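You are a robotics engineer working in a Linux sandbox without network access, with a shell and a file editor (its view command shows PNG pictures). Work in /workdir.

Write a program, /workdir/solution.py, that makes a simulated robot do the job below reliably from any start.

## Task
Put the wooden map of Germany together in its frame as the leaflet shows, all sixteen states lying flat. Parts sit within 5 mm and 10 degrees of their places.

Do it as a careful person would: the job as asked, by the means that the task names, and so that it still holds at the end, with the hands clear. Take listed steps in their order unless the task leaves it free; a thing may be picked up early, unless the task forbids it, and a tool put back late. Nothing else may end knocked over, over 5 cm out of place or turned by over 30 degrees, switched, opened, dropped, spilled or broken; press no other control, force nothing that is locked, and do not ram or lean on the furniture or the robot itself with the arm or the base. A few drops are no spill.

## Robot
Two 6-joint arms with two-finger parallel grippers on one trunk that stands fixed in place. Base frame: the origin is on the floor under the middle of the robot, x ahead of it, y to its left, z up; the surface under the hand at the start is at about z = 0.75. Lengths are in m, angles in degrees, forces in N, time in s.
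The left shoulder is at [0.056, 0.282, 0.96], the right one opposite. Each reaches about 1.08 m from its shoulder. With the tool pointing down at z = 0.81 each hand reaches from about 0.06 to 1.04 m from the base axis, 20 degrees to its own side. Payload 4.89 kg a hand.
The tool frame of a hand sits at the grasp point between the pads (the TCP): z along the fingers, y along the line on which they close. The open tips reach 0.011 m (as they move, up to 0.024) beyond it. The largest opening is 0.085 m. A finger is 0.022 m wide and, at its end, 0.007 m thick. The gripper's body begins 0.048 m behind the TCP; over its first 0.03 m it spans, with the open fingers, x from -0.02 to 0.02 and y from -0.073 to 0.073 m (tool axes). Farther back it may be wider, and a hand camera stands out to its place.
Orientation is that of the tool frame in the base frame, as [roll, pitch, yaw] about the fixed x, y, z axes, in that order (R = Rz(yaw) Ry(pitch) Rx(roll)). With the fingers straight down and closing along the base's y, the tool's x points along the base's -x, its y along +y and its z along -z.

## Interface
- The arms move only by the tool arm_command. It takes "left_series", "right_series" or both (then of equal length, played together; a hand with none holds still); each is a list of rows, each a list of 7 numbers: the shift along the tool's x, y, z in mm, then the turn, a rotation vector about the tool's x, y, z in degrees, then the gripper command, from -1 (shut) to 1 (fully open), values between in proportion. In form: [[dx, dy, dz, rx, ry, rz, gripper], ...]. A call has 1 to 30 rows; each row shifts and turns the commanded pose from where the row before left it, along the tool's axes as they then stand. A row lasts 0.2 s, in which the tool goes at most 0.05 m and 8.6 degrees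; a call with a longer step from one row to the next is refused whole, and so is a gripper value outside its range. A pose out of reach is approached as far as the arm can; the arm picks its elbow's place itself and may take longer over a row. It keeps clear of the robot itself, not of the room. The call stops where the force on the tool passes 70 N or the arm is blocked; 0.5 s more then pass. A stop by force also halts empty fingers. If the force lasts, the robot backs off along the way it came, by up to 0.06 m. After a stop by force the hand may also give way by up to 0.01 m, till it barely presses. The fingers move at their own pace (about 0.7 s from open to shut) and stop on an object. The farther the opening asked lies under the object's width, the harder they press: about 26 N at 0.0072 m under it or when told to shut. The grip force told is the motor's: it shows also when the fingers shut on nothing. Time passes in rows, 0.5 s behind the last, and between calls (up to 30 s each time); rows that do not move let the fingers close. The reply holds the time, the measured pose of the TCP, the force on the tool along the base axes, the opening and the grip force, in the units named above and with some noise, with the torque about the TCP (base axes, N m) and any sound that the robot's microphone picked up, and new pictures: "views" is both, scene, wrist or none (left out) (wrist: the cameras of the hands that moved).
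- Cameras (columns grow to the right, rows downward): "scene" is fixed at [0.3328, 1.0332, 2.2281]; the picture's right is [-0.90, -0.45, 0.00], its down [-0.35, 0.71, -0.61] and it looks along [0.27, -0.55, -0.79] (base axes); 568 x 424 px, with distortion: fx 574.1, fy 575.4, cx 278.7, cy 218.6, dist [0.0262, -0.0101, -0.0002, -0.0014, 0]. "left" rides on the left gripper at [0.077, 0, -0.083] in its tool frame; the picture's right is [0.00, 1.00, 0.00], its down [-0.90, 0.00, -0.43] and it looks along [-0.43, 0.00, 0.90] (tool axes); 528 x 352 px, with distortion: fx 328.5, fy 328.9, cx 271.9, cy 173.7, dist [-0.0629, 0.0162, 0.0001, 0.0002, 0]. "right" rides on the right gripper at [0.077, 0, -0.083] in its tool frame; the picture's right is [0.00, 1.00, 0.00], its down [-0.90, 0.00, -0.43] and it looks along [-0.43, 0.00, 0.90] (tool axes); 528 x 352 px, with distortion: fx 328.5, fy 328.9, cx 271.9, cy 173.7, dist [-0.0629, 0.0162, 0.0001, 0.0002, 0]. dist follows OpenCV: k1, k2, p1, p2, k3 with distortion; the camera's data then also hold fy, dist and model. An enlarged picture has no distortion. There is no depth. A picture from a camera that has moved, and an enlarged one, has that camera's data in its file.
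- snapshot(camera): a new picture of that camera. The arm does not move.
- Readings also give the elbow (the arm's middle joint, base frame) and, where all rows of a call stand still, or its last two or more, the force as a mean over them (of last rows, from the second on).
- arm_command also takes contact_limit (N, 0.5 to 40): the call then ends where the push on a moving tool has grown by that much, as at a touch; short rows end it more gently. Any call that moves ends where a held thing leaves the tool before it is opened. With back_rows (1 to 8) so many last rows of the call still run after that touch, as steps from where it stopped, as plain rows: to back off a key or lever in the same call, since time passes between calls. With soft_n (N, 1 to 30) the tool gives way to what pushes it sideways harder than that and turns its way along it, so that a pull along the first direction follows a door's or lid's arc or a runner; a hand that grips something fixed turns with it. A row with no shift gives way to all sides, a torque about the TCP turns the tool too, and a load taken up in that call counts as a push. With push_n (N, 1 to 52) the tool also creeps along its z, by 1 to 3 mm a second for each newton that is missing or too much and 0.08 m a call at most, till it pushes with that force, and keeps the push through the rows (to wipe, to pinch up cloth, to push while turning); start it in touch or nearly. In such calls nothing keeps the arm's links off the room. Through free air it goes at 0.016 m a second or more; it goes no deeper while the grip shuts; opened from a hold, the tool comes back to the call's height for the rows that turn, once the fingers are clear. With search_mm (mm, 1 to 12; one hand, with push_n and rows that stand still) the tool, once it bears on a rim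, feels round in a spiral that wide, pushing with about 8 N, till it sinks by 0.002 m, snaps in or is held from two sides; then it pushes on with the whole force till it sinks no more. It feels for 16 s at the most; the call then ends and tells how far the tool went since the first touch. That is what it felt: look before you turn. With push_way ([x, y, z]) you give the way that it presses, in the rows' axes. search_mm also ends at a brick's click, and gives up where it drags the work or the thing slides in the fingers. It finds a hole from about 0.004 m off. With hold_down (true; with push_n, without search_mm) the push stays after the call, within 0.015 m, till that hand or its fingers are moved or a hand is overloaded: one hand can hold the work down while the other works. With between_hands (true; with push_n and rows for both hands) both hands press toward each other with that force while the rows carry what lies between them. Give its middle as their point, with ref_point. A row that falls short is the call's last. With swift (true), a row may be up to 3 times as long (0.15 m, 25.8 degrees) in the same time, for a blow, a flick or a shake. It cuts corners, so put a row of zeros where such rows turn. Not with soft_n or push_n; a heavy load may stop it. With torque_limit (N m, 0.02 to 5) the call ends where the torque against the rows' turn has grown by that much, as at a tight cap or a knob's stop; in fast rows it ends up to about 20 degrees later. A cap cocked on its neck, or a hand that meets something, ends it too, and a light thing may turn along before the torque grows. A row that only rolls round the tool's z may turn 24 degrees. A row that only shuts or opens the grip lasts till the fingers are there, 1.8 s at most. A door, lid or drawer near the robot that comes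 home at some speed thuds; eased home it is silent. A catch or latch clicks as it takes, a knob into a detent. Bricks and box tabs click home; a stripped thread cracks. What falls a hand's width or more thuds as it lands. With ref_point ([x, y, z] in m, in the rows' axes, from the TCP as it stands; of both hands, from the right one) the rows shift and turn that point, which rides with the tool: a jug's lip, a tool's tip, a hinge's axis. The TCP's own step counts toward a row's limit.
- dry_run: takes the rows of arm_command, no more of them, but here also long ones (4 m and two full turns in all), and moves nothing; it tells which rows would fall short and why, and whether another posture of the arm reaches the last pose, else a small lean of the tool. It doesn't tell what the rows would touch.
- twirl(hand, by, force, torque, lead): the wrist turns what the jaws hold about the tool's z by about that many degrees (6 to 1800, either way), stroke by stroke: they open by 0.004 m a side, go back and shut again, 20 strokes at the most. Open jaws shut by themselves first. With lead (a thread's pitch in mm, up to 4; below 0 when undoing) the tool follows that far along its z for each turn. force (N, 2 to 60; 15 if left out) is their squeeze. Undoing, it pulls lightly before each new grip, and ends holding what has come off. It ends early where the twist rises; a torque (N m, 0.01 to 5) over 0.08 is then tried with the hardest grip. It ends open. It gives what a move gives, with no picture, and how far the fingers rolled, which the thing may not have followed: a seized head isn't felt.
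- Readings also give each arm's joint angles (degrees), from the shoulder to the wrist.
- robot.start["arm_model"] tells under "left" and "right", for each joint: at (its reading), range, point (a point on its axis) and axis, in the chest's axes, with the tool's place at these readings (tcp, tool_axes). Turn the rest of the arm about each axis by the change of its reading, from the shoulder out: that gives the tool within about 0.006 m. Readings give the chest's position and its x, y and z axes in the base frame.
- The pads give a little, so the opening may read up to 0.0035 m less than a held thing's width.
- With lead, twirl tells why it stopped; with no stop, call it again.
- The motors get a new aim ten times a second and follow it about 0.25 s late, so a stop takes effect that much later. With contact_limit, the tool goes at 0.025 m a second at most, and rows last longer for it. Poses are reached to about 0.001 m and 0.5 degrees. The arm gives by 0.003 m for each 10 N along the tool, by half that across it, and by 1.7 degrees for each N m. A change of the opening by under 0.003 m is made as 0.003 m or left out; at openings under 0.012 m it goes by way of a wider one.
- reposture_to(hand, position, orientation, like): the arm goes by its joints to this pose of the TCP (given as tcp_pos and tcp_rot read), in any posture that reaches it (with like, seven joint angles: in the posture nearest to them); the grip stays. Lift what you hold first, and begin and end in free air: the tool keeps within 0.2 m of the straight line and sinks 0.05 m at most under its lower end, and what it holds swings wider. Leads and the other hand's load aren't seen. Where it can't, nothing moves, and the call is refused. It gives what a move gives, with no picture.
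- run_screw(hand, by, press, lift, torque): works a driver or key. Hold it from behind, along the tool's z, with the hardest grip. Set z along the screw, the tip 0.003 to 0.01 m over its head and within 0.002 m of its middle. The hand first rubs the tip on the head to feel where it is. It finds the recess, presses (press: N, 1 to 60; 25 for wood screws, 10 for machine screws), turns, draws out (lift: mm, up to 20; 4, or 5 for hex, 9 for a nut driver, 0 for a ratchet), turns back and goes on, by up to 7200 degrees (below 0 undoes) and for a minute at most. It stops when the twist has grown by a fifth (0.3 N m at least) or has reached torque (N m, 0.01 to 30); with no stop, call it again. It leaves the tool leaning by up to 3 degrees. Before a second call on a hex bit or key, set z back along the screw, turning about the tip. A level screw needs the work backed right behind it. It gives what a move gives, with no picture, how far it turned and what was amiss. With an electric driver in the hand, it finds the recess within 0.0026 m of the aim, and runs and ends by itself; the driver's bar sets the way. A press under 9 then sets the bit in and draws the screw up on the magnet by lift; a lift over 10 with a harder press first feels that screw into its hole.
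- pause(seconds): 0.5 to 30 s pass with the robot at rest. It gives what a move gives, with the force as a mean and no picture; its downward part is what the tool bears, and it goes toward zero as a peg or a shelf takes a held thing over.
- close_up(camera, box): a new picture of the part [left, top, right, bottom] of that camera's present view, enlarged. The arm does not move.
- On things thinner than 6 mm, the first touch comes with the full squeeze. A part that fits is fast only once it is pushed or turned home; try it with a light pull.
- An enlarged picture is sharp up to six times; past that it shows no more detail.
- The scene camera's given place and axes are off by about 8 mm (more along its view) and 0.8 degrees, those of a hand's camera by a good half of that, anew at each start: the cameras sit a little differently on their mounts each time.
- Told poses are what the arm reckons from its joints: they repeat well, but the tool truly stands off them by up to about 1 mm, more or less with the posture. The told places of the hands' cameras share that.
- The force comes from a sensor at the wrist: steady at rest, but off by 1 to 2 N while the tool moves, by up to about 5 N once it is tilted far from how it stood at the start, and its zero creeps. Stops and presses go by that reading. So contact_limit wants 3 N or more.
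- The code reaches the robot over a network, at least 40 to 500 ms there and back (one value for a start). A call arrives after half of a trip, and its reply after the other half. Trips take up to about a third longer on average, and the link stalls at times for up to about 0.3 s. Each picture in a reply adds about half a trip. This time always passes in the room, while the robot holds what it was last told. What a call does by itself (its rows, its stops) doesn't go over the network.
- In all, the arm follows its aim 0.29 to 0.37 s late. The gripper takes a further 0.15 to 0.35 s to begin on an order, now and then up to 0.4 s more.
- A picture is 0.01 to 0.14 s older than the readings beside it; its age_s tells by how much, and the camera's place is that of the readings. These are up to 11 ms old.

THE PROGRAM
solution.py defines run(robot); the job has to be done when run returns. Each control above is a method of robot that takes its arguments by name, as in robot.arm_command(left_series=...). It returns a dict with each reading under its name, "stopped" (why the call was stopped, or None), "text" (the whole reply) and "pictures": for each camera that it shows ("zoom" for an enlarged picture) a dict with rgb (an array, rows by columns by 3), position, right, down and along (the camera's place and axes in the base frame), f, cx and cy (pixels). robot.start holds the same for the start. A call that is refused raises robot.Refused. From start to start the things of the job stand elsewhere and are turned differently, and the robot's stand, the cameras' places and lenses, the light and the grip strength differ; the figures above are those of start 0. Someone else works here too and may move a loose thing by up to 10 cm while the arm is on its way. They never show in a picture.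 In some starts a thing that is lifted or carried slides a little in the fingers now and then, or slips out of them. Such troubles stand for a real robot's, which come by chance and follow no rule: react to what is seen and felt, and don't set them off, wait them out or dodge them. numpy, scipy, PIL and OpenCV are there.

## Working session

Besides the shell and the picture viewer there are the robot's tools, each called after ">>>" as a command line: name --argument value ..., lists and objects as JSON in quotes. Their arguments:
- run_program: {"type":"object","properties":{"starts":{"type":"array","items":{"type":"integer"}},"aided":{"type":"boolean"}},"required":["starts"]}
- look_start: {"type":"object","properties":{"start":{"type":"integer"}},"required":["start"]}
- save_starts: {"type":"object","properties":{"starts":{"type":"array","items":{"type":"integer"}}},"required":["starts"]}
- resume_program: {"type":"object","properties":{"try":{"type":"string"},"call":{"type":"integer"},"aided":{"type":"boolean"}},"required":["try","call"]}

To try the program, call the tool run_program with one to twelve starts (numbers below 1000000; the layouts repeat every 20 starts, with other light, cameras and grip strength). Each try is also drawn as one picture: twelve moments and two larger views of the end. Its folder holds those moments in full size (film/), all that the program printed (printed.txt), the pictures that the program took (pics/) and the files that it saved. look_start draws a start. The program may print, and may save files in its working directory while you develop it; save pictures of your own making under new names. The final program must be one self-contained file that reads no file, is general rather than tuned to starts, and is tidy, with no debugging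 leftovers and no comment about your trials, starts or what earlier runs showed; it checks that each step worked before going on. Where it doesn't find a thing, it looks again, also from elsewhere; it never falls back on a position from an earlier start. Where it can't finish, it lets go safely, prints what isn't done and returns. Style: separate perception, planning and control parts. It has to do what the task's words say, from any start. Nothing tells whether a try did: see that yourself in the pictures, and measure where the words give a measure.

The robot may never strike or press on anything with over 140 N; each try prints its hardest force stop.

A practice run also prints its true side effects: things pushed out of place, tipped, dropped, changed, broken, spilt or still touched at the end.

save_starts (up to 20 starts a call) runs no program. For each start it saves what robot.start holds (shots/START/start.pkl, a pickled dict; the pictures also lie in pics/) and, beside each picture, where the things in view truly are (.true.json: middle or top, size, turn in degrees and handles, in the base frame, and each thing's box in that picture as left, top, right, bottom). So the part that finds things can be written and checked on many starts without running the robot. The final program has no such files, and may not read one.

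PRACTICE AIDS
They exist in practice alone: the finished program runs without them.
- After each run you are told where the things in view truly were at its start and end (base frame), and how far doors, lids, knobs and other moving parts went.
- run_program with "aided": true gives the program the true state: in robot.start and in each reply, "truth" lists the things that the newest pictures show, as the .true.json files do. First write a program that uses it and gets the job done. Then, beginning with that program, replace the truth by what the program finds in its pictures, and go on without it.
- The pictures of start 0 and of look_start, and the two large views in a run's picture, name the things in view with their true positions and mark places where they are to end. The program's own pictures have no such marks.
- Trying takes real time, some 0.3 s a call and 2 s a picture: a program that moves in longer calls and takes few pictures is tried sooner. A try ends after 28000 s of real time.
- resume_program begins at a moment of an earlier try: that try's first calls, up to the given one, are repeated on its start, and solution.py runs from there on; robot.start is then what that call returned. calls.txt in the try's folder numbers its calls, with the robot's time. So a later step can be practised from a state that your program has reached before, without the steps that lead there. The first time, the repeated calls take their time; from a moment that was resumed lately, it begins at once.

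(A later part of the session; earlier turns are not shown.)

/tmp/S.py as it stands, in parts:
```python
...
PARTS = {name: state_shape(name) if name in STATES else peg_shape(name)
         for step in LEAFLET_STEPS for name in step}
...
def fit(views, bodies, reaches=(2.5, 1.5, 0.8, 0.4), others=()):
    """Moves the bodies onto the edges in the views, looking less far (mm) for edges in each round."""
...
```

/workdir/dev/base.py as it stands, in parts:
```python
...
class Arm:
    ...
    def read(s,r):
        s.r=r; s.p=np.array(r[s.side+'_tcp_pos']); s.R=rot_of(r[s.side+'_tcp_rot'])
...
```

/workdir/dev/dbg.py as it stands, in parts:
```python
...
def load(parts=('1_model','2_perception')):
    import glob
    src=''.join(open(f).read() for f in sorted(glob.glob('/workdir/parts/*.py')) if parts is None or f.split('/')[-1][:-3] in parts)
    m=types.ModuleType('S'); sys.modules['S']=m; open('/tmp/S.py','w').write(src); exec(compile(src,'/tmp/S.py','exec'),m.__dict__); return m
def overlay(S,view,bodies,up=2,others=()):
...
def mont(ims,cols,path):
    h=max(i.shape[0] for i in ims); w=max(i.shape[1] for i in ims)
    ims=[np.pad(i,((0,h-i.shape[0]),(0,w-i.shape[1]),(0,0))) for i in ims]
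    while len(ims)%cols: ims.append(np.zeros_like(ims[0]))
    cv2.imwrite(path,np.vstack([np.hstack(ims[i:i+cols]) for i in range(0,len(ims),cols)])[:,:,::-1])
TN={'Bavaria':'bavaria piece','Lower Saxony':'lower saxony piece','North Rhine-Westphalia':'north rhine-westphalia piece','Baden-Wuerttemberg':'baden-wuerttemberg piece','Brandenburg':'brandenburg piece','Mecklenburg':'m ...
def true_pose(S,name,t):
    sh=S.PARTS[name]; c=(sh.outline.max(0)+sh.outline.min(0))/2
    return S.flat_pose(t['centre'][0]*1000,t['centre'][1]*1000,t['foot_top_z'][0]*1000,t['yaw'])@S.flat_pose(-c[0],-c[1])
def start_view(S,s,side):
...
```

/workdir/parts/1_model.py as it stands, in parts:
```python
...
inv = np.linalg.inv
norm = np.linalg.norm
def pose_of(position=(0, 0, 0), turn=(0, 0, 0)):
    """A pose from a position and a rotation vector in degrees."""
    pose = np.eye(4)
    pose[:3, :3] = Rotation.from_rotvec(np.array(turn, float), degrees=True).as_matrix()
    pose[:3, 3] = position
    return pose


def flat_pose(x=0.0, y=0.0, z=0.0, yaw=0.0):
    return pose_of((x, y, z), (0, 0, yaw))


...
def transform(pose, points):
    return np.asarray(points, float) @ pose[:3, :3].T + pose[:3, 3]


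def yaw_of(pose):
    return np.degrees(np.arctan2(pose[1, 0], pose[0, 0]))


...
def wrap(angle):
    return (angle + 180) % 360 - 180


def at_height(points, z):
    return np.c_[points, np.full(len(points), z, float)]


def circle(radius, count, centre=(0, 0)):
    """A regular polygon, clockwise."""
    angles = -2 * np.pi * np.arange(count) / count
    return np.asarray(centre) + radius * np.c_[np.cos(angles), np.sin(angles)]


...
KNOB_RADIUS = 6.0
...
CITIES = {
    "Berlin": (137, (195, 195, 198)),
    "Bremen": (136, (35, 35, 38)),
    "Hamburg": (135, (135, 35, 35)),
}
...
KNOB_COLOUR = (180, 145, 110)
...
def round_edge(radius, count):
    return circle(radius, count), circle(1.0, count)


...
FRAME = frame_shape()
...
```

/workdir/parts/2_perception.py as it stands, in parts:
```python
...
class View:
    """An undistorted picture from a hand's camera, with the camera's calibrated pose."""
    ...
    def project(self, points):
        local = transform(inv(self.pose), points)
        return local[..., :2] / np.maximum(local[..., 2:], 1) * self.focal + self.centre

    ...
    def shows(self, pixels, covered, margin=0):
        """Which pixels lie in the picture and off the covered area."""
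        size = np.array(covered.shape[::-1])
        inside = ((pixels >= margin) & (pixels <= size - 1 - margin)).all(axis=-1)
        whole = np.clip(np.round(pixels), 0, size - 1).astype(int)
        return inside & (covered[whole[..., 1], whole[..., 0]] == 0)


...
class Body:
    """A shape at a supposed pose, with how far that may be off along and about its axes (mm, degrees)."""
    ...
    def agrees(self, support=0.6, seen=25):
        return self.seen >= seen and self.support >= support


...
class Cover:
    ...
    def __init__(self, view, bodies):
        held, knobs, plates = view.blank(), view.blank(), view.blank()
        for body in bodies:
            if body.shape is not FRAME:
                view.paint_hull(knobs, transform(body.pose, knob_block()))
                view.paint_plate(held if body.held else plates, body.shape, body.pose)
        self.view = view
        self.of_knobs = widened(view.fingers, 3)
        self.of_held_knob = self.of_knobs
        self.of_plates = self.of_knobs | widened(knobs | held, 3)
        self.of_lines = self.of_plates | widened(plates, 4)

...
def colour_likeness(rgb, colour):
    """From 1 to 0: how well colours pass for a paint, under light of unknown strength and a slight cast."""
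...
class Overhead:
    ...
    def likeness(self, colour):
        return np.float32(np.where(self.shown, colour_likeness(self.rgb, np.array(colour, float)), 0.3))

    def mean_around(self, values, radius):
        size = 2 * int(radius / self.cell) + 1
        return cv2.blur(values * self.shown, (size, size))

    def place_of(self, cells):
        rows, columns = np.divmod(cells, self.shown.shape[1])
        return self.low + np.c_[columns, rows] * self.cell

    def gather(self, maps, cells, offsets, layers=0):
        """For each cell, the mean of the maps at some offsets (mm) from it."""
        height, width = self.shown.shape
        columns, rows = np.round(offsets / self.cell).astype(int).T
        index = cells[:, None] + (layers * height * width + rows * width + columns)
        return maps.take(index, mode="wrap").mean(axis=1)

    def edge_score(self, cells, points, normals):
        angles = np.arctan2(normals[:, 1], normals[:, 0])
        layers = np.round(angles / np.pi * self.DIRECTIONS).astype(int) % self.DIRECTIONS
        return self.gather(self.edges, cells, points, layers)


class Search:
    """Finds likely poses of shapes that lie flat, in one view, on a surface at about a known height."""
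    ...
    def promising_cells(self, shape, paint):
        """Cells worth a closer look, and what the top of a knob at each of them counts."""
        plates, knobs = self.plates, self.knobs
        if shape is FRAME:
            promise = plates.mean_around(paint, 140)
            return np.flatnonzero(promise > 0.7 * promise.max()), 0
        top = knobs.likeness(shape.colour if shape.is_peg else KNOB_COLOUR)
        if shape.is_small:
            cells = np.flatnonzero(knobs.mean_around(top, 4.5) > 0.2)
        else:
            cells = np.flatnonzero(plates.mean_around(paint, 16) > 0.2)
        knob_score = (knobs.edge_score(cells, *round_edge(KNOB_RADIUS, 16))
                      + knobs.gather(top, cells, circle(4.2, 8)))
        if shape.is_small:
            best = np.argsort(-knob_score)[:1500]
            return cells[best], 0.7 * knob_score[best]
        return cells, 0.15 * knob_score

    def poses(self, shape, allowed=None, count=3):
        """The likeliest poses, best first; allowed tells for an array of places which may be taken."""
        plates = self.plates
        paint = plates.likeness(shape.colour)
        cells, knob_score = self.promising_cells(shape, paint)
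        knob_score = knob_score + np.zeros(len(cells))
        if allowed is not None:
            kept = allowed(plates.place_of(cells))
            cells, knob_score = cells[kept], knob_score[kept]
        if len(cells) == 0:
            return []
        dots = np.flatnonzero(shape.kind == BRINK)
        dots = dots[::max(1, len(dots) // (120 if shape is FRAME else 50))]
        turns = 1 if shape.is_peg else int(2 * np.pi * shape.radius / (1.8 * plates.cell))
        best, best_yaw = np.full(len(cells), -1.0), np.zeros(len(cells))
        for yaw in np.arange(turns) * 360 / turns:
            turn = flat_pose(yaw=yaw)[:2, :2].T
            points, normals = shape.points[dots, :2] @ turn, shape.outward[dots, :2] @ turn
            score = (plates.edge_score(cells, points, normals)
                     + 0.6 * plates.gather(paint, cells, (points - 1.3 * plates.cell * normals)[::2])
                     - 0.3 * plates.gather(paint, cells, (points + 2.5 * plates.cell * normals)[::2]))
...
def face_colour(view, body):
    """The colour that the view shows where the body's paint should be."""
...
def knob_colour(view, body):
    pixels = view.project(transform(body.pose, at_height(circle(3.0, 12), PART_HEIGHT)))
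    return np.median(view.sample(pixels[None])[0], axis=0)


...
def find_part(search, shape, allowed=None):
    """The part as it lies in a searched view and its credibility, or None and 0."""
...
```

View /workdir/v/a.png

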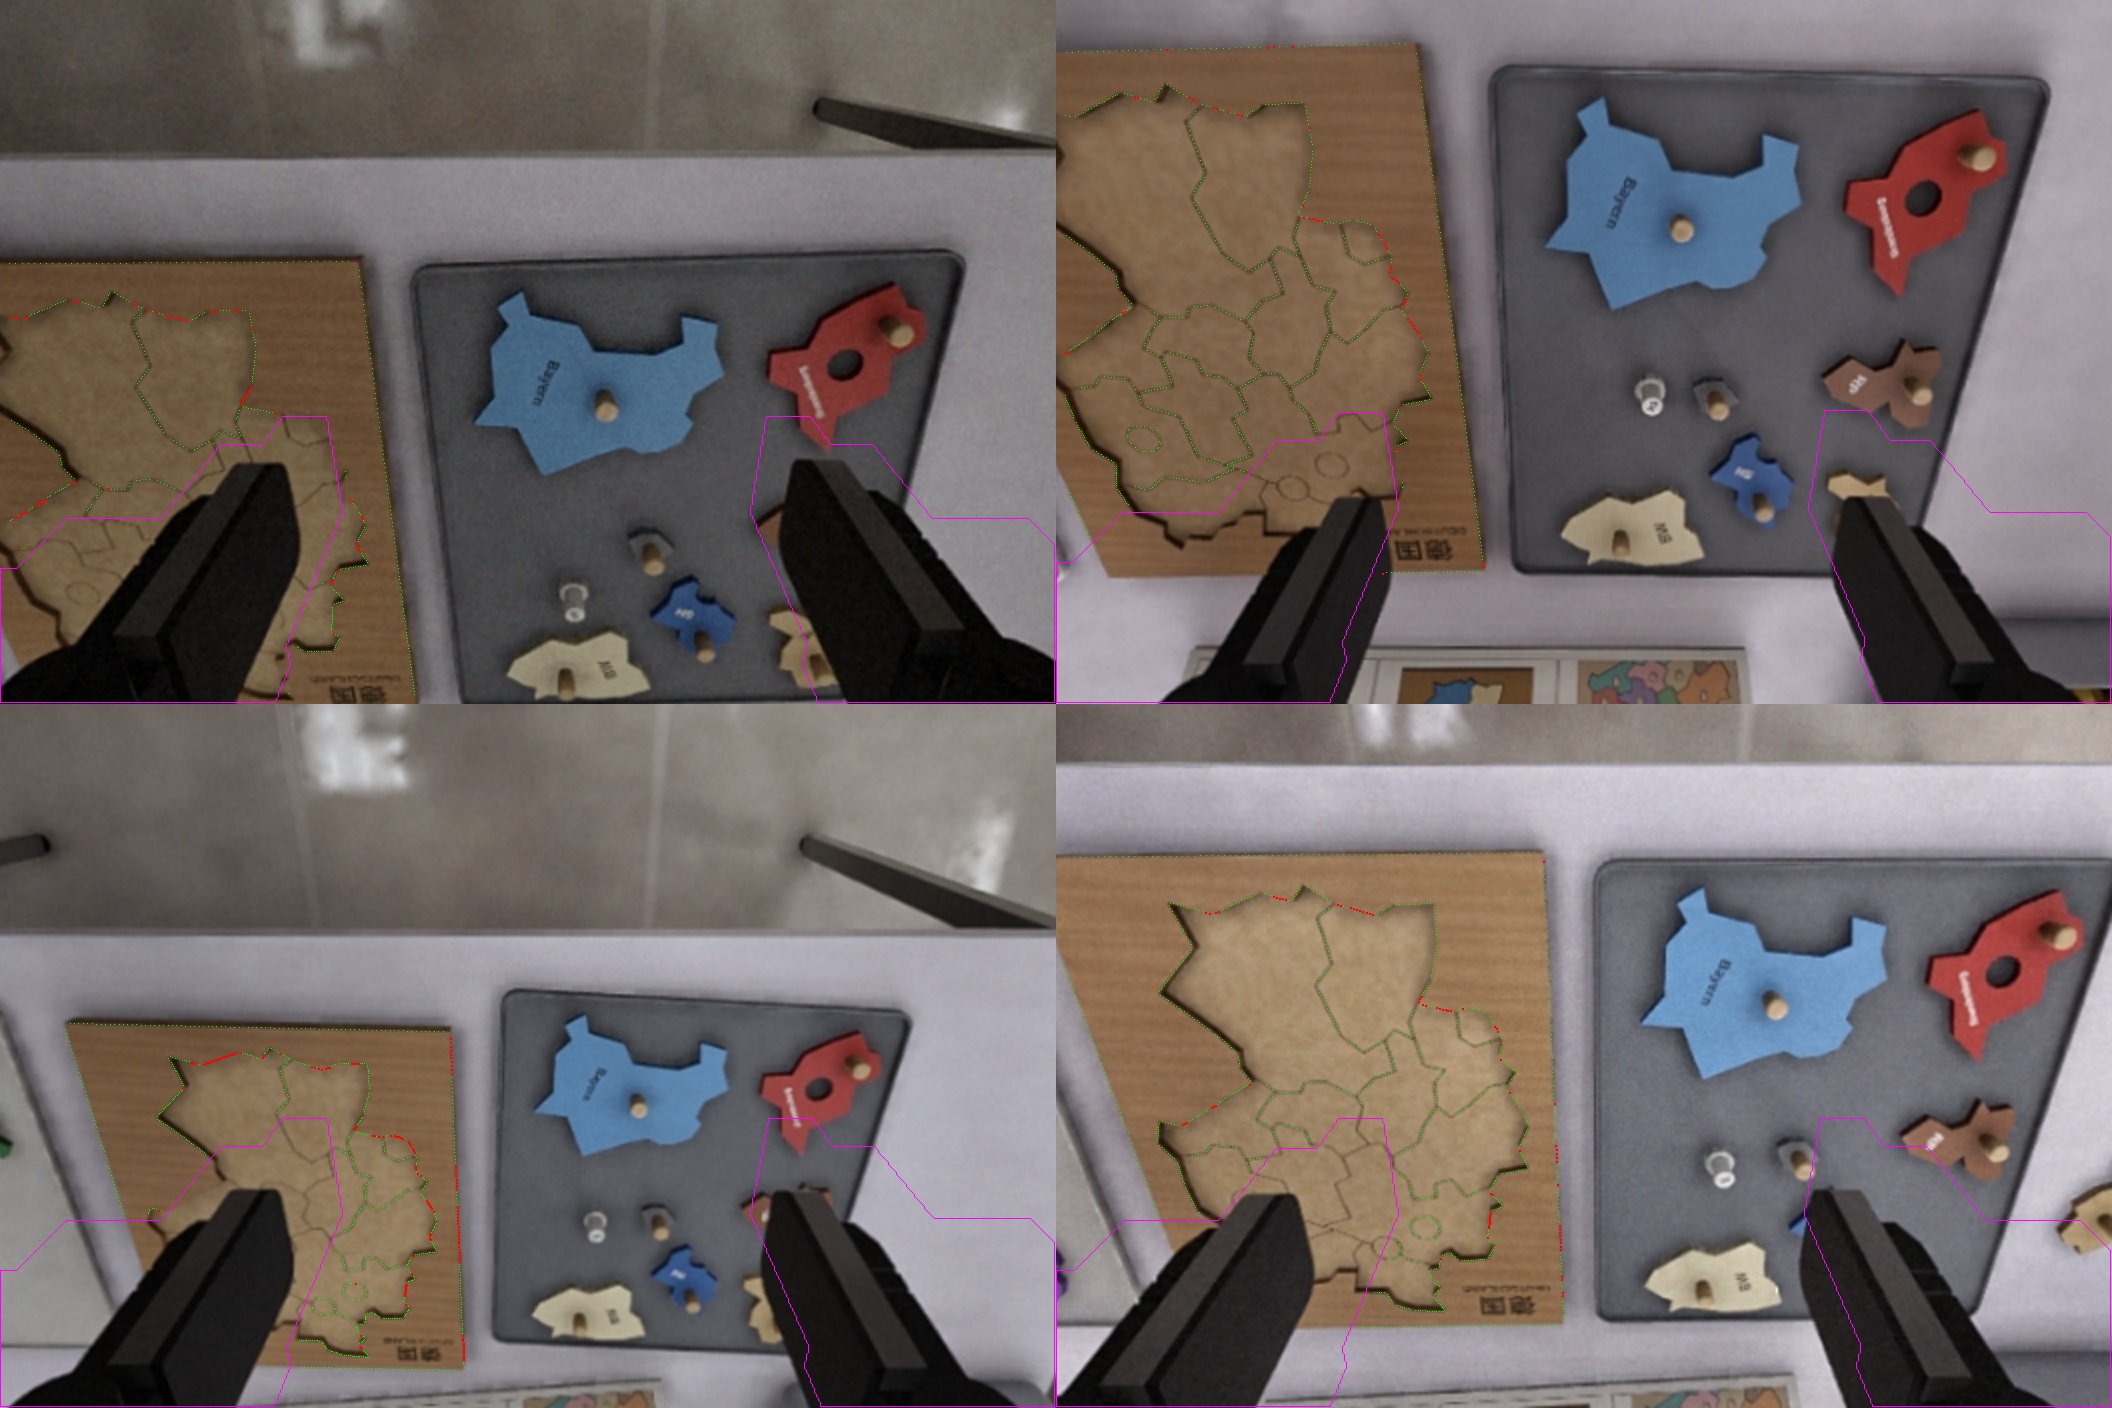

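View /workdir/start0/pics/000_scene.png

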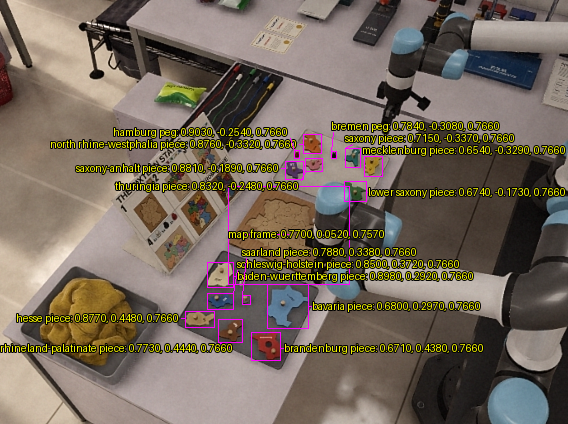

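```bash
cd /workdir && cat solution.py && python3 -c "
import json
print(json.dumps(json.load(open('shots/0/pics/000_left.true.json')))[:1500])
import pickle
d=pickle.load(open('shots/0/start.pkl','rb'))
print({k:(v if k not in('pictures','text') else None) for k,v in d.items()})
"
```

```text
import numpy as np, pickle, time
from scipy.spatial.transform import Rotation as Rot

CAM=np.array([0.077,0,-0.083])
def rot_of(rpy): return Rot.from_euler('xyz', rpy, degrees=True).as_matrix()
def down(yaw, tilt=0):
    return (Rot.from_euler('z', yaw, degrees=True)*Rot.from_euler('xyz',[180,0,180],degrees=True)*Rot.from_euler('y',tilt,degrees=True)).as_matrix()
class Arm:
    def __init__(s, robot, side):
        s.robot=robot; s.side=side; s.grip=1.0; s.read(robot.start)
        s.cp=s.p.copy(); s.cR=s.R.copy()
    def read(s,r):
        s.r=r; s.p=np.array(r[s.side+'_tcp_pos']); s.R=rot_of(r[s.side+'_tcp_rot'])
    def rows(s,p,R,step=45,turn=8):
        p0=s.cp; R0=s.cR
        d=np.array(p)-p0; w=Rot.from_matrix(R0.T@R).as_rotvec()
        n=int(max(1,np.ceil(np.linalg.norm(d)*1000/step),np.ceil(np.degrees(np.linalg.norm(w))/turn)))
        rows=[];Rc=R0
        for i in range(n):
            rows.append([*(Rc.T@d*1000/n),*np.degrees(w/n),s.grip]); Rc=Rc@Rot.from_rotvec(w/n).as_matrix()
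        return [[float(x) for x in r] for r in rows]
    def go(s,p,R,step=45,turn=8,**k):
        rows=s.rows(p,R,step,turn)
        while rows:
            r=s.robot.arm_command(**{s.side+'_series':rows[:30]},**k); rows=rows[30:]
        s.read(r); s.cp=np.array(p,float); s.cR=R
        s.show(r)
        if r['stopped'] or np.linalg.norm(s.p-p)>0.004: s.cp=s.p.copy(); s.cR=s.R.copy()
        return r
    def show(s,r):
        s.read(r)
        print(s.side,'goal',np.round(s.cp,4),'err mm',np.round((s.p-s.cp)*1000,2),'rot',np.round(np.degrees(Rot.from_matrix(s.cR.T@s.R).as_rotvec()),2),'F',r[s.side+'_force'],'op',r[s.side+'_opening'],r[s.side+'_grasp_force'],r['stopped'],r['time'])
def run(robot):
    L=Arm(robot,'left'); R=Arm(robot,'right')
    log=[]
    truth={t['name']:t for t in robot.start['truth']}
    def zoom(tag,arm,box):
        r=robot.close_up(camera=arm.side,box=[int(b) for b in box]); log.append((tag,arm.side,r['pictures']['zoom'],arm.p.copy(),arm.R.copy(),r.get('truth')))
    def camat(arm,c,yaw,tilt):
        Rm=down(yaw,tilt); arm.go(np.array(c)-Rm@CAM,Rm); arm.show(robot.pause(seconds=0.5))
    R.go([0.5,-0.5,1.0],down(0))
    fx,fy,_=truth['map frame']['centre']
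    camat(L,[fx+0.04,fy,1.12],0,25.4)
    zoom('frame0',L,[0,0,528,352])
    for j in range(6):
        for i in range(3):
            u=272-132+i*86; v=max(0,174-195+j*55)
            zoom('frame0',L,[u,v,u+92,v+61])
    for k,(c,yaw,tilt) in enumerate([([fx-0.14,fy,1.06],0,0),([fx,fy+0.16,1.06],-90,0)]):
        camat(L,c,yaw,tilt)
        zoom(f'frame{k+1}',L,[0,0,528,352])
        for j in range(3):
            for i in range(3 if k==0 else 3):
                u=272-195+i*125; v=30+j*85
                zoom(f'frame{k+1}',L,[u,v,u+140,v+93])
    # small moves
    p=np.array([fx,fy,0.85]); L.go(p,down(0)); L.show(robot.pause(seconds=1))
    for d in ([.2,0,0],[.2,0,0],[-.4,0,0],[0,.3,0],[0,-.3,0],[0,0,-.3],[1,1,0],[-1,-1,0]):
        p=p+np.array(d)/1000; L.go(p,down(0)); L.show(robot.pause(seconds=0.5))
    for y in (0.3,0.6,0):
        L.go(p,down(y)); L.show(robot.pause(seconds=0.5))
    L.go([fx-0.09,fy+0.53,0.85],down(0))
    for g in (-0.45,-0.72,-1):
        L.grip=g; L.go([fx-0.09,fy+0.53,0.80],down(0)); L.go(L.cp,L.cR)
        r=L.go([fx-0.09,fy+0.53,0.765],down(0),step=2,contact_limit=4); print(r['text']); L.show(robot.pause(seconds=0.5)) 
        L.go(L.cp+[0,0,0.03],down(0))
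        zoom('fingers',L,[0,0,528,352])
    pickle.dump(log,open('log.pkl','wb'))
{"time_s": 0.0, "things": [{"name": "map frame", "centre": [0.77, 0.052, 0.757], "size": [0.26, 0.33, 0.013], "yaw": -90.0, "tilt": 0, "foot_top_z": [0.75, 0.763], "box": [-3, 128, 211, 354]}, {"name": "bavaria piece", "centre": [0.68, 0.297, 0.766], "size": [0.119, 0.126, 0.024], "yaw": -20.0, "tilt": 0, "foot_top_z": [0.754, 0.778], "box": [236, 144, 361, 237]}, {"name": "lower saxony piece", "centre": [0.674, -0.173, 0.766], "size": [0.119, 0.099, 0.024], "yaw": -157.0, "tilt": 0, "foot_top_z": [0.754, 0.778]}, {"name": "north rhine-westphalia piece", "centre": [0.876, -0.332, 0.766], "size": [0.087, 0.084, 0.024], "yaw": -88.0, "tilt": 0, "foot_top_z": [0.754, 0.778]}, {"name": "baden-wuerttemberg piece", "centre": [0.898, 0.292, 0.766], "size": [0.07, 0.087, 0.024], "yaw": -158.0, "tilt": 0, "foot_top_z": [0.754, 0.778], "box": [254, 310, 325, 347]}, {"name": "brandenburg piece", "centre": [0.671, 0.438, 0.766], "size": [0.083, 0.083, 0.024], "yaw": -152.0, "tilt": 0, "foot_top_z": [0.754, 0.778], "box": [382, 141, 459, 226]}, {"name": "mecklenburg piece", "centre": [0.654, -0.329, 0.766], "size": [0.093, 0.06, 0.024], "yaw": -95.0, "tilt": 0, "foot_top_z": [0.754, 0.778]}, {"name": "saxony-anhalt piece", "centre": [0.881, -0.189, 0.766], "size": [0.062, 0.08, 0.024], "yaw": -150.0, "tilt": 0, "foot_top_z": [0.754, 0.778]}, {"name": "hesse piece", "centre": [0.877, 0.448, 0.766], "size": [0.058, 0.086, 0.024], "yaw": -40.0, "tilt": 0, "foot_top_z": [0.754, 0.778], "box":
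{'stopped': None, 'text': None, 'time': 0.0, 'left_tcp_pos': [0.5795, 0.2698, 0.9899], 'left_tcp_rot': [180.0, 0.0, 180.0], 'left_force': [0.0, 0.0, 0.0], 'left_ft_torque': [0.0, 0.0, 0.0], 'left_opening': 0.0851, 'left_grasp_force': 0.1, 'left_joint angles': [1.8, 8.3, 0.0, 104.1, 112.4, 90.0, 1.7], 'left_elbow': [0.121, 0.411, 1.3811], 'right_tcp_pos': [0.5974, -0.2476, 1.0536], 'right_tcp_rot': [180.0, 0.0, -180.0], 'right_force': [0.0, 0.0, 0.0], 'right_ft_torque': [0.0, 0.0, 0.0], 'right_opening': 0.0851, 'right_grasp_force': 0.1, 'right_joint angles': [4.1, 8.9, 0.0, 93.6, 102.4, 90.0, 4.1], 'right_elbow': [0.1248, -0.4078, 1.3799], 'chest position': [0.0001, -0.0, 0.96], 'chest axes': [[1.0, -0.0004, 0.0], [0.0004, 1.0, 0.0], [0.0, 0.0, 1.0]], 'pictures': None, 'arm_model': {'left': {'at': [1.75, 8.26, 0.0, 104.05, 112.36, 89.99, 1.73], 'range': [[-170.0, 170.0], [-95.0, 112.0], [0.0, 0.0], [2.0, 164.0], [-66.0, 273.0], [-170.0, 170.0], [-175.0, 175.0]], 'point': [[0.06, 0.42, 0.0], [0.0558, 0.2821, 0.0], [0.0558, 0.2821, 0.0], [0.1208, 0.4111, 0.4206], [0.4833, 0.4001, 0.2717], [0.4794, 0.2731, 0.2717], [0.5795, 0.27, 0.1718]], 'axis': [[0.0, 0.0, -1.0], [0.0306, 0.9995, 0.0], [0.0, 0.0, 0.0], [0.0306, 0.9995, 0.0], [-0.0306, -0.9995, 0.0], [0.9995, -0.0306, 0.0008], [-0.0008, 0.0003, 1.0]], 'slides': [False, False, False, False, False, False, False], 'tcp': [0.5796, 0.27, 0.0298], 'tool_axes': [[-1.0, 0.0004, -0.0008], [0.0004, 1.0, -0.0003], [0.0008, -0.0003, -1.0]]}, 'right': {'at': [4.1, 8.85, 0.0, 93.56, 102.43, 90.01, 4.12], 'range': [[-170.0, 170.0], [-95.0, 112.0], [0.0, 0.0], [2.0, 164.0], [-66.0, 273.0], [-170.0, 170.0], [-175.0, 175.0]], 'point': [[0.06, -0.42, 0.0], [0.0501, -0.2824, 0.0], [0.0501, -0.2824, 0.0], [0.1248, -0.4083, 0.4199], [0.5066, -0.381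, 0.3357], [0.4975, -0.2543, 0.3357], [0.5973, -0.2472, 0.2357]], 'axis': [[0.0, 0.0, 1.0], [-0.0714, 0.9974, 0.0], [0.0, 0.0, 0.0], [-0.0714, 0.9974, 0.0], [0.0714, -0.9974, 0.0], [-0.9974, -0.0714, -0.0004], [0.0004, -0.0002, -1.0]], 'slides': [False, False, False, False, False, False, False], 'tcp': [0.5974, -0.2472, 0.0937], 'tool_axes': [[-1.0, 0.0005, -0.0004], [0.0005, 1.0, -0.0002], [0.0004, -0.0002, -1.0]]}}}
```

```bash
cd /workdir && cat > t2.py <<'EOF'
import sys,time; sys.path.insert(0,'dev')
from dbg import *
S=load(); cols={n:[] for n in S.PARTS}; kn=[]; fr=[]
for s in range(20):
  for side in('left','right'):
    v,T=start_view(S,s,side)
    for n,tn in TN.items():
        if tn not in T: continue
        p=true_pose(S,n,T[tn]); b=S.Body(S.PARTS[n],p,S.LYING_SLACK)
        S.fit([v],[b],reaches=(8,6,4,2.5,1.5,0.8,0.4))
        if b.agrees(0.75,seen=0.4*len(b.shape.points)):
            cols[n].append(S.face_colour(v,b))
            if not b.shape.is_peg: kn.append(S.knob_colour(v,b))
for n,c in cols.items():
    if c:
        c=np.array(c); m=np.median(c,0); l=S.colour_likeness(c,m); l0=S.colour_likeness(c,S.PARTS[n].colour)
        print(n,len(c),m.round(),S.PARTS[n].colour,c.min(0).round(),c.max(0).round(),np.sort(l)[:3].round(2),np.sort(l0)[:3].round(2))
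kn=np.array(kn); print(np.median(kn,0),np.percentile(S.colour_likeness(kn,np.median(kn,0)),[1,5,20]))
EOF
python3 t2.py
```

```text
North Rhine-Westphalia 18 [143.  82.  47.] [190. 100.  45.] [123.  62.  32.] [163. 104.  70.] [0.75 0.8  0.84] [0.42 0.52 0.6 ]
Saxony-Anhalt 16 [ 84.  63. 100.] [105.  70. 145.] [74. 54. 87.] [121.  99. 131.] [0.67 0.72 0.88] [0.4  0.41 0.56]
Brandenburg 14 [132.  51.  48.] [160.  50.  45.] [98. 37. 35.] [176.  71.  67.] [0.81 0.88 0.89] [0.55 0.62 0.71]
Lower Saxony 20 [47. 77. 48.] [ 60. 115.  65.] [38. 66. 39.] [62. 99. 68.] [0.87 0.88 0.9 ] [0.6  0.61 0.64]
Mecklenburg 18 [147. 119.  49.] [190. 155.  45.] [130. 103.  38.] [169. 146.  72.] [0.81 0.83 0.91] [0.49 0.52 0.53]
Schleswig-Holstein 12 [ 56.  75. 112.] [ 45.  85. 150.] [43. 61. 91.] [ 68.  95. 142.] [0.85 0.89 0.92] [0.41 0.44 0.5 ]
Bavaria 18 [ 85. 114. 144.] [100. 145. 190.] [ 65.  89. 117.] [115. 156. 198.] [0.86 0.91 0.95] [0.71 0.74 0.77]
Baden-Wuerttemberg 19 [164. 150. 127.] [195. 185. 160.] [128. 119. 103.] [198. 188. 168.] [0.84 0.85 0.91] [0.75 0.83 0.85]
Saarland 15 [82. 79. 80.] [105. 105. 108.] [60. 57. 57.] [108. 102. 105.] [0.86 0.87 0.87] [0.58 0.64 0.65]
Rhineland-Palatinate 9 [96. 67. 51.] [115.  70.  50.] [83. 55. 39.] [133.  90.  74.] [0.78 0.87 0.87] [0.57 0.76 0.8 ]
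Hesse 3 [150. 128.  98.] [180. 150. 110.] [145. 123.  93.] [194. 164. 130.] [0.89 0.98 0.99] [0.89 0.93 0.95]
Thuringia 19 [137.  90.  98.] [190. 120. 140.] [117.  67.  71.] [166. 116. 129.] [0.81 0.88 0.88] [0.53 0.64 0.7 ]
Saxony 18 [38. 81. 81.] [ 35. 110. 110.] [24. 59. 56.] [ 53. 102. 105.] [0.84 0.89 0.89] [0.4  0.44 0.47]
[145.7832   120.305664  93.118164] [0.38899967 0.69291626 0.86549778]
```

```bash
cd /workdir && python3 - <<'EOF'
s=open('parts/1_model.py').read()
for a,b in [((45, 85, 150),(56,77,122)),((190, 155, 45),(155,126,50)),((160, 50, 45),(138,52,49)),((35, 110, 110),(39,86,86)),((100, 145, 190),(90,122,155)),((195, 185, 160),(170,157,134)),((115, 70, 50),(102,70,54)),((105, 105, 108),(86,83,84)),((190, 100, 45),(152,86,48)),((60, 115, 65),(49,83,51)),((105, 70, 145),(89,66,108)),((190, 120, 140),(146,95,105)),((180, 150, 110),(160,136,104)),((180, 145, 110),(155,128,98))]:
    assert str(a) in s,a
    s=s.replace(str(a),str(b))
open('parts/1_model.py','w').write(s)
s=open('parts/2_perception.py').read()
s=s.replace("        self.of_held_knob = self.of_knobs\n","")
open('parts/2_perception.py','w').write(s)
EOF
cat > t3.py <<'EOF'
import sys,time; sys.path.insert(0,'dev')
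from dbg import *
S=load(); ims=[]
for s in range(int(sys.argv[1]),int(sys.argv[2])):
  for side in('left','right'):
    v,T=start_view(S,s,side); t=time.time(); se=S.Search(v,753); out=[]; bodies=[]
    tf=T['map frame']; F=S.flat_pose(tf['centre'][0]*1000,tf['centre'][1]*1000,763,tf['yaw'])
    allowed=lambda P:(np.abs(S.transform(S.inv(F),S.at_height(P,763))[:,:2])>[135,170]).any(1)
    for n in S.PARTS:
        b,c=S.find_part(se,S.PARTS[n],allowed)
        tn=TN.get(n); tp=true_pose(S,n,T[tn]) if tn in T else None
        vis=tp is not None and v.shows(v.project(tp[:3,3][None]+[0,0,24]),v.fingers,10)[0]
        e=None if b is None or tp is None else np.linalg.norm((b.pose-tp)[:2,3])
        good=e is not None and e<16 and (S.PARTS[n].is_peg or abs(S.wrap(S.yaw_of(b.pose)-S.yaw_of(tp)))<6)
        if good and c<0.7: out.append(f'{n[:9]}:weak{c:.2f}')
        if not good and c>0.4: out.append(f'{n[:9]}:{"?" if tp is None else "FALSE"}{c:.2f}')
        if not good and vis: out.append(f'{n[:9]}:missed')
        if good and S.PARTS[n].is_peg or (n=='Berlin' and c>0.6): out.append(f'{n}{c:.2f}{S.face_colour(v,b).round()}')
        if b and c>0.4: bodies.append(b)
    print(s,side,round(time.time()-t,1),len(bodies),*out)
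    if len(ims)<4: ims.append(overlay(S,v,bodies))
mont(ims,2,'v/a.png')
EOF
python3 t3.py 0 10
```

```text
0 left 9.7 12 North Rhi:FALSE0.43 Rhineland:FALSE0.42 Hesse:FALSE0.46 Thuringia:FALSE0.48 Saxony:FALSE0.46 Berlin:?0.72 Berlin0.72[126. 124. 122.] Hamburg:FALSE0.51
0 right 15.6 11 Brandenbu:FALSE0.42 Saarland:FALSE0.57 Hesse:FALSE0.49 Bremen:weak0.43 Bremen0.43[34. 28. 26.] Hamburg:weak0.45 Hamburg0.45[77. 27. 20.]
1 left 11.3 10 Hesse:FALSE0.47 Thuringia:FALSE0.57 Saxony:FALSE0.42 Berlin:?0.56
1 right 12.6 9 Schleswig:FALSE0.44 Saarland:FALSE0.56 Rhineland:FALSE0.47 Bremen:weak0.39 Bremen0.39[44. 38. 36.] Hamburg:weak0.29 Hamburg0.29[102.  48.  44.]
2 left 17.0 11 North Rhi:FALSE0.47 Rhineland:FALSE0.40 Thuringia:FALSE0.43 Saxony:FALSE0.43 Berlin:?0.56
2 right 16.1 9 Baden-Wue:FALSE0.49 Rhineland:FALSE0.44 Hesse:FALSE0.54 Bremen:weak0.38 Bremen0.38[23. 20. 19.] Hamburg:weak0.46 Hamburg0.46[64. 27. 24.]
3 left 9.7 9 Saarland:weak0.65 Hesse:FALSE0.66 Thuringia:FALSE0.62 Berlin:?0.56 Hamburg:FALSE0.43
3 right 11.2 10 Schleswig:FALSE0.46 Hesse:FALSE0.48 Bremen:weak0.41 Bremen0.41[33. 29. 31.] Hamburg:weak0.45 Hamburg0.45[88. 44. 41.]
4 left 12.7 9 Schleswig:FALSE0.42 Hesse:FALSE0.46 Thuringia:FALSE0.63 Berlin:?0.56
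4 right 16.6 8 Baden-Wue:FALSE0.42 Rhineland:FALSE0.63 Bremen:weak0.31 Bremen0.31[41. 38. 37.] Hamburg:weak0.34 Hamburg0.34[105.  42.  40.]
5 left 13.6 9 Saarland:FALSE0.52 Hesse:FALSE0.45 Thuringia:FALSE0.50 Berlin:?0.52
5 right 11.9 8 Brandenbu:FALSE0.40 Hesse:FALSE0.41 Bremen:weak0.38 Bremen0.38[23. 18. 16.] Hamburg:weak0.54 Hamburg0.54[74. 22. 18.]
6 left 13.7 10 North Rhi:FALSE0.49 Thuringia:FALSE0.49 Saxony:FALSE0.43 Berlin:?0.58
6 right 16.3 10 Saarland:FALSE0.42 Rhineland:FALSE0.45 Hesse:FALSE0.50 Bremen:weak0.37 Bremen0.37[37. 31. 28.] Hamburg:weak0.47 Hamburg0.47[107.  49.  43.]
7 left 10.0 10 North Rhi:FALSE0.54 Hesse:FALSE0.51 Saxony:FALSE0.61 Berlin:?0.56
7 right 13.0 8 Rhineland:FALSE0.43 Hesse:FALSE0.44 Bremen:weak0.37 Bremen0.37[43. 39. 36.] Hamburg:weak0.34 Hamburg0.34[95. 42. 38.]
8 left 15.0 10 North Rhi:FALSE0.41 Schleswig:FALSE0.62 Thuringia:FALSE0.50 Berlin:?0.56
8 right 10.3 9 Mecklenbu:FALSE0.42 Schleswig:FALSE0.40 Baden-Wue:FALSE0.41 Rhineland:FALSE0.42 Hesse:FALSE0.48 Bremen:missed Hamburg:weak0.31 Hamburg0.31[87. 39. 35.]
9 left 13.2 9 Hesse:FALSE0.48 Thuringia:FALSE0.52 Saxony:FALSE0.46 Berlin:?0.56
9 right 14.2 12 Brandenbu:FALSE0.40 Schleswig:FALSE0.56 Saarland:FALSE0.53 Rhineland:FALSE0.44 Berlin:?0.41 Bremen:weak0.42 Bremen0.42[33. 30. 30.] Hamburg:weak0.37 Hamburg0.37[94. 41. 39.]
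```

```bash
cd /workdir && python3 - <<'EOF'
s=open('parts/2_perception.py').read()
old=s[s.index("        top = knobs.likeness(shape.colour if shape.is_peg else KNOB_COLOUR)"):s.index("    def poses(self, shape")]
new='''        top = knobs.likeness(shape.colour if shape.is_peg else KNOB_COLOUR)
        promising = knobs.mean_around(top, 4.5) > 0.15
        if not shape.is_small:
            promising &= plates.mean_around(paint, 16) > 0.25
        cells = np.flatnonzero(promising)
        knob_score = (knobs.edge_score(cells, *round_edge(KNOB_RADIUS, 16))
                      + knobs.gather(top, cells, circle(4.2, 8)))
        return cells, knob_score * (0.7 if shape.is_small else 0.15)

'''
s=s.replace(old,new)
s=s.replace('''        if allowed is not None:
            kept = allowed(plates.place_of(cells))
            cells, knob_score = cells[kept], knob_score[kept]
''','''        if allowed is not None:
            kept = allowed(plates.place_of(cells))
            cells, knob_score = cells[kept], knob_score[kept]
        if shape is not FRAME:
            kept = np.argsort(-knob_score)[:1200]
            cells, knob_score = cells[kept], knob_score[kept]
''')
open('parts/2_perception.py','w').write(s)
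s=open('parts/1_model.py').read()
s=s.replace("(195, 195, 198)","(165, 163, 163)").replace("(35, 35, 38)","(36, 33, 32)").replace("(135, 35, 35)","(100, 38, 35)")
open('parts/1_model.py','w').write(s)
EOF
python3 -m cProfile -s tottime t3.py 10 13 | head -30
cat > t4.py <<'EOF'
import sys,time; sys.path.insert(0,'dev')
from dbg import *
S=load(); log=pickle.load(open('runs/005_start13/log.pkl','rb')); ims=[]
print([ (np.round(l[2]['along'],4).tolist(),l[2]['position'],round(l[2]['f']),round(l[2]['cx'])) for l in log[:3]], log[0][2].keys())
for l,op in zip([l for l in log if l[0]=='fingers'],(23,11.5,0)):
    tool=S.pose_of(l[3]*1000); tool[:3,:3]=l[4]
    ims.append(overlay(S,S.View(l[2],np.eye(4),tool,op),[]))
mont(ims[:2],2,'v/b.png')
EOF
python3 t4.py
```

```text
10 left 3.7 9 Hesse:FALSE0.43 Thuringia:FALSE0.48 Saxony:FALSE0.42 Berlin:?0.56
10 right 3.8 8 Schleswig:FALSE0.42 Bremen:weak0.39 Bremen0.39[28. 24. 24.] Hamburg:weak0.42 Hamburg0.42[73. 31. 29.]
11 left 1.9 11 Thuringia:FALSE0.53 Berlin:?0.62 Berlin0.62[163. 140. 126.] Bremen:FALSE0.49 Hamburg:FALSE0.42
11 right 3.1 9 Saarland:FALSE0.46 Rhineland:FALSE0.41 Bremen:weak0.30 Bremen0.30[64. 62. 63.] Hamburg:weak0.44 Hamburg0.44[127.  74.  74.]
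12 left 2.4 9 Rhineland:FALSE0.42 Thuringia:FALSE0.54 Berlin:?0.56 Hamburg:FALSE0.44
12 right 2.5 9 Rhineland:FALSE0.42 Hesse:FALSE0.48 Bremen:weak0.39 Bremen0.39[24. 22. 19.] Hamburg:FALSE0.49 Hamburg:missed
         3293581 function calls (3275859 primitive calls) in 19.312 seconds

   Ordered by: internal time

   ncalls  tottime  percall  cumtime  percall filename:lineno(function)
    56621    4.422    0.000    4.422    0.000 {method 'reduce' of 'numpy.ufunc' objects}
    27051    1.527    0.000    4.737    0.000 S.py:608(gather)
    27230    1.460    0.000    1.460    0.000 {method 'take' of 'numpy.ndarray' objects}
      365    1.005    0.003    3.374    0.009 S.py:559(colour_likeness)
       12    0.961    0.080    1.848    0.154 S.py:582(edge_maps)
    28334    0.961    0.000    0.970    0.000 S.py:57(transform)
     2058    0.485    0.000    0.485    0.000 {dilate}
       96    0.424    0.004    9.993    0.104 S.py:651(poses)
     9625    0.414    0.000    0.927    0.000 S.py:355(project)
    22283    0.398    0.000    0.532    0.000 _index_tricks_impl.py:344(__getitem__)
     1001    0.362    0.000    0.362    0.000 {method 'read' of '_io.BufferedReader' objects}
      681    0.317    0.000    1.083    0.002 S.py:470(search)
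    28957    0.264    0.000    2.741    0.000 _methods.py:117(_mean)
    91/88    0.252    0.003    0.283    0.003 {built-in method _imp.create_dynamic}
    11967    0.234    0.000    0.307    0.000 S.py:27(pose_of)
     2576    0.234    0.000    1.856    0.001 S.py:517(adjust)
        1    0.228    0.228    0.228    0.228 {imwrite}
    18130    0.215    0.000    0.414    0.000 _linalg.py:557(inv)
     2234    0.214    0.000    0.214    0.000 {remap}
[([-0.002, 0.0017, -1.0], array([0.6339, 0.0551, 1.1192]), 313, 272), ([-0.002, 0.0017, -1.0], array([0.6339, 0.0551, 1.1192]), 1798, 745), ([-0.0021, 0.0017, -1.0], array([0.6339, 0.0551, 1.1192]), 1838, 263)] dict_keys(['position', 'right', 'down', 'along', 'f', 'cx', 'cy', 'age_s', 'rgb'])
```

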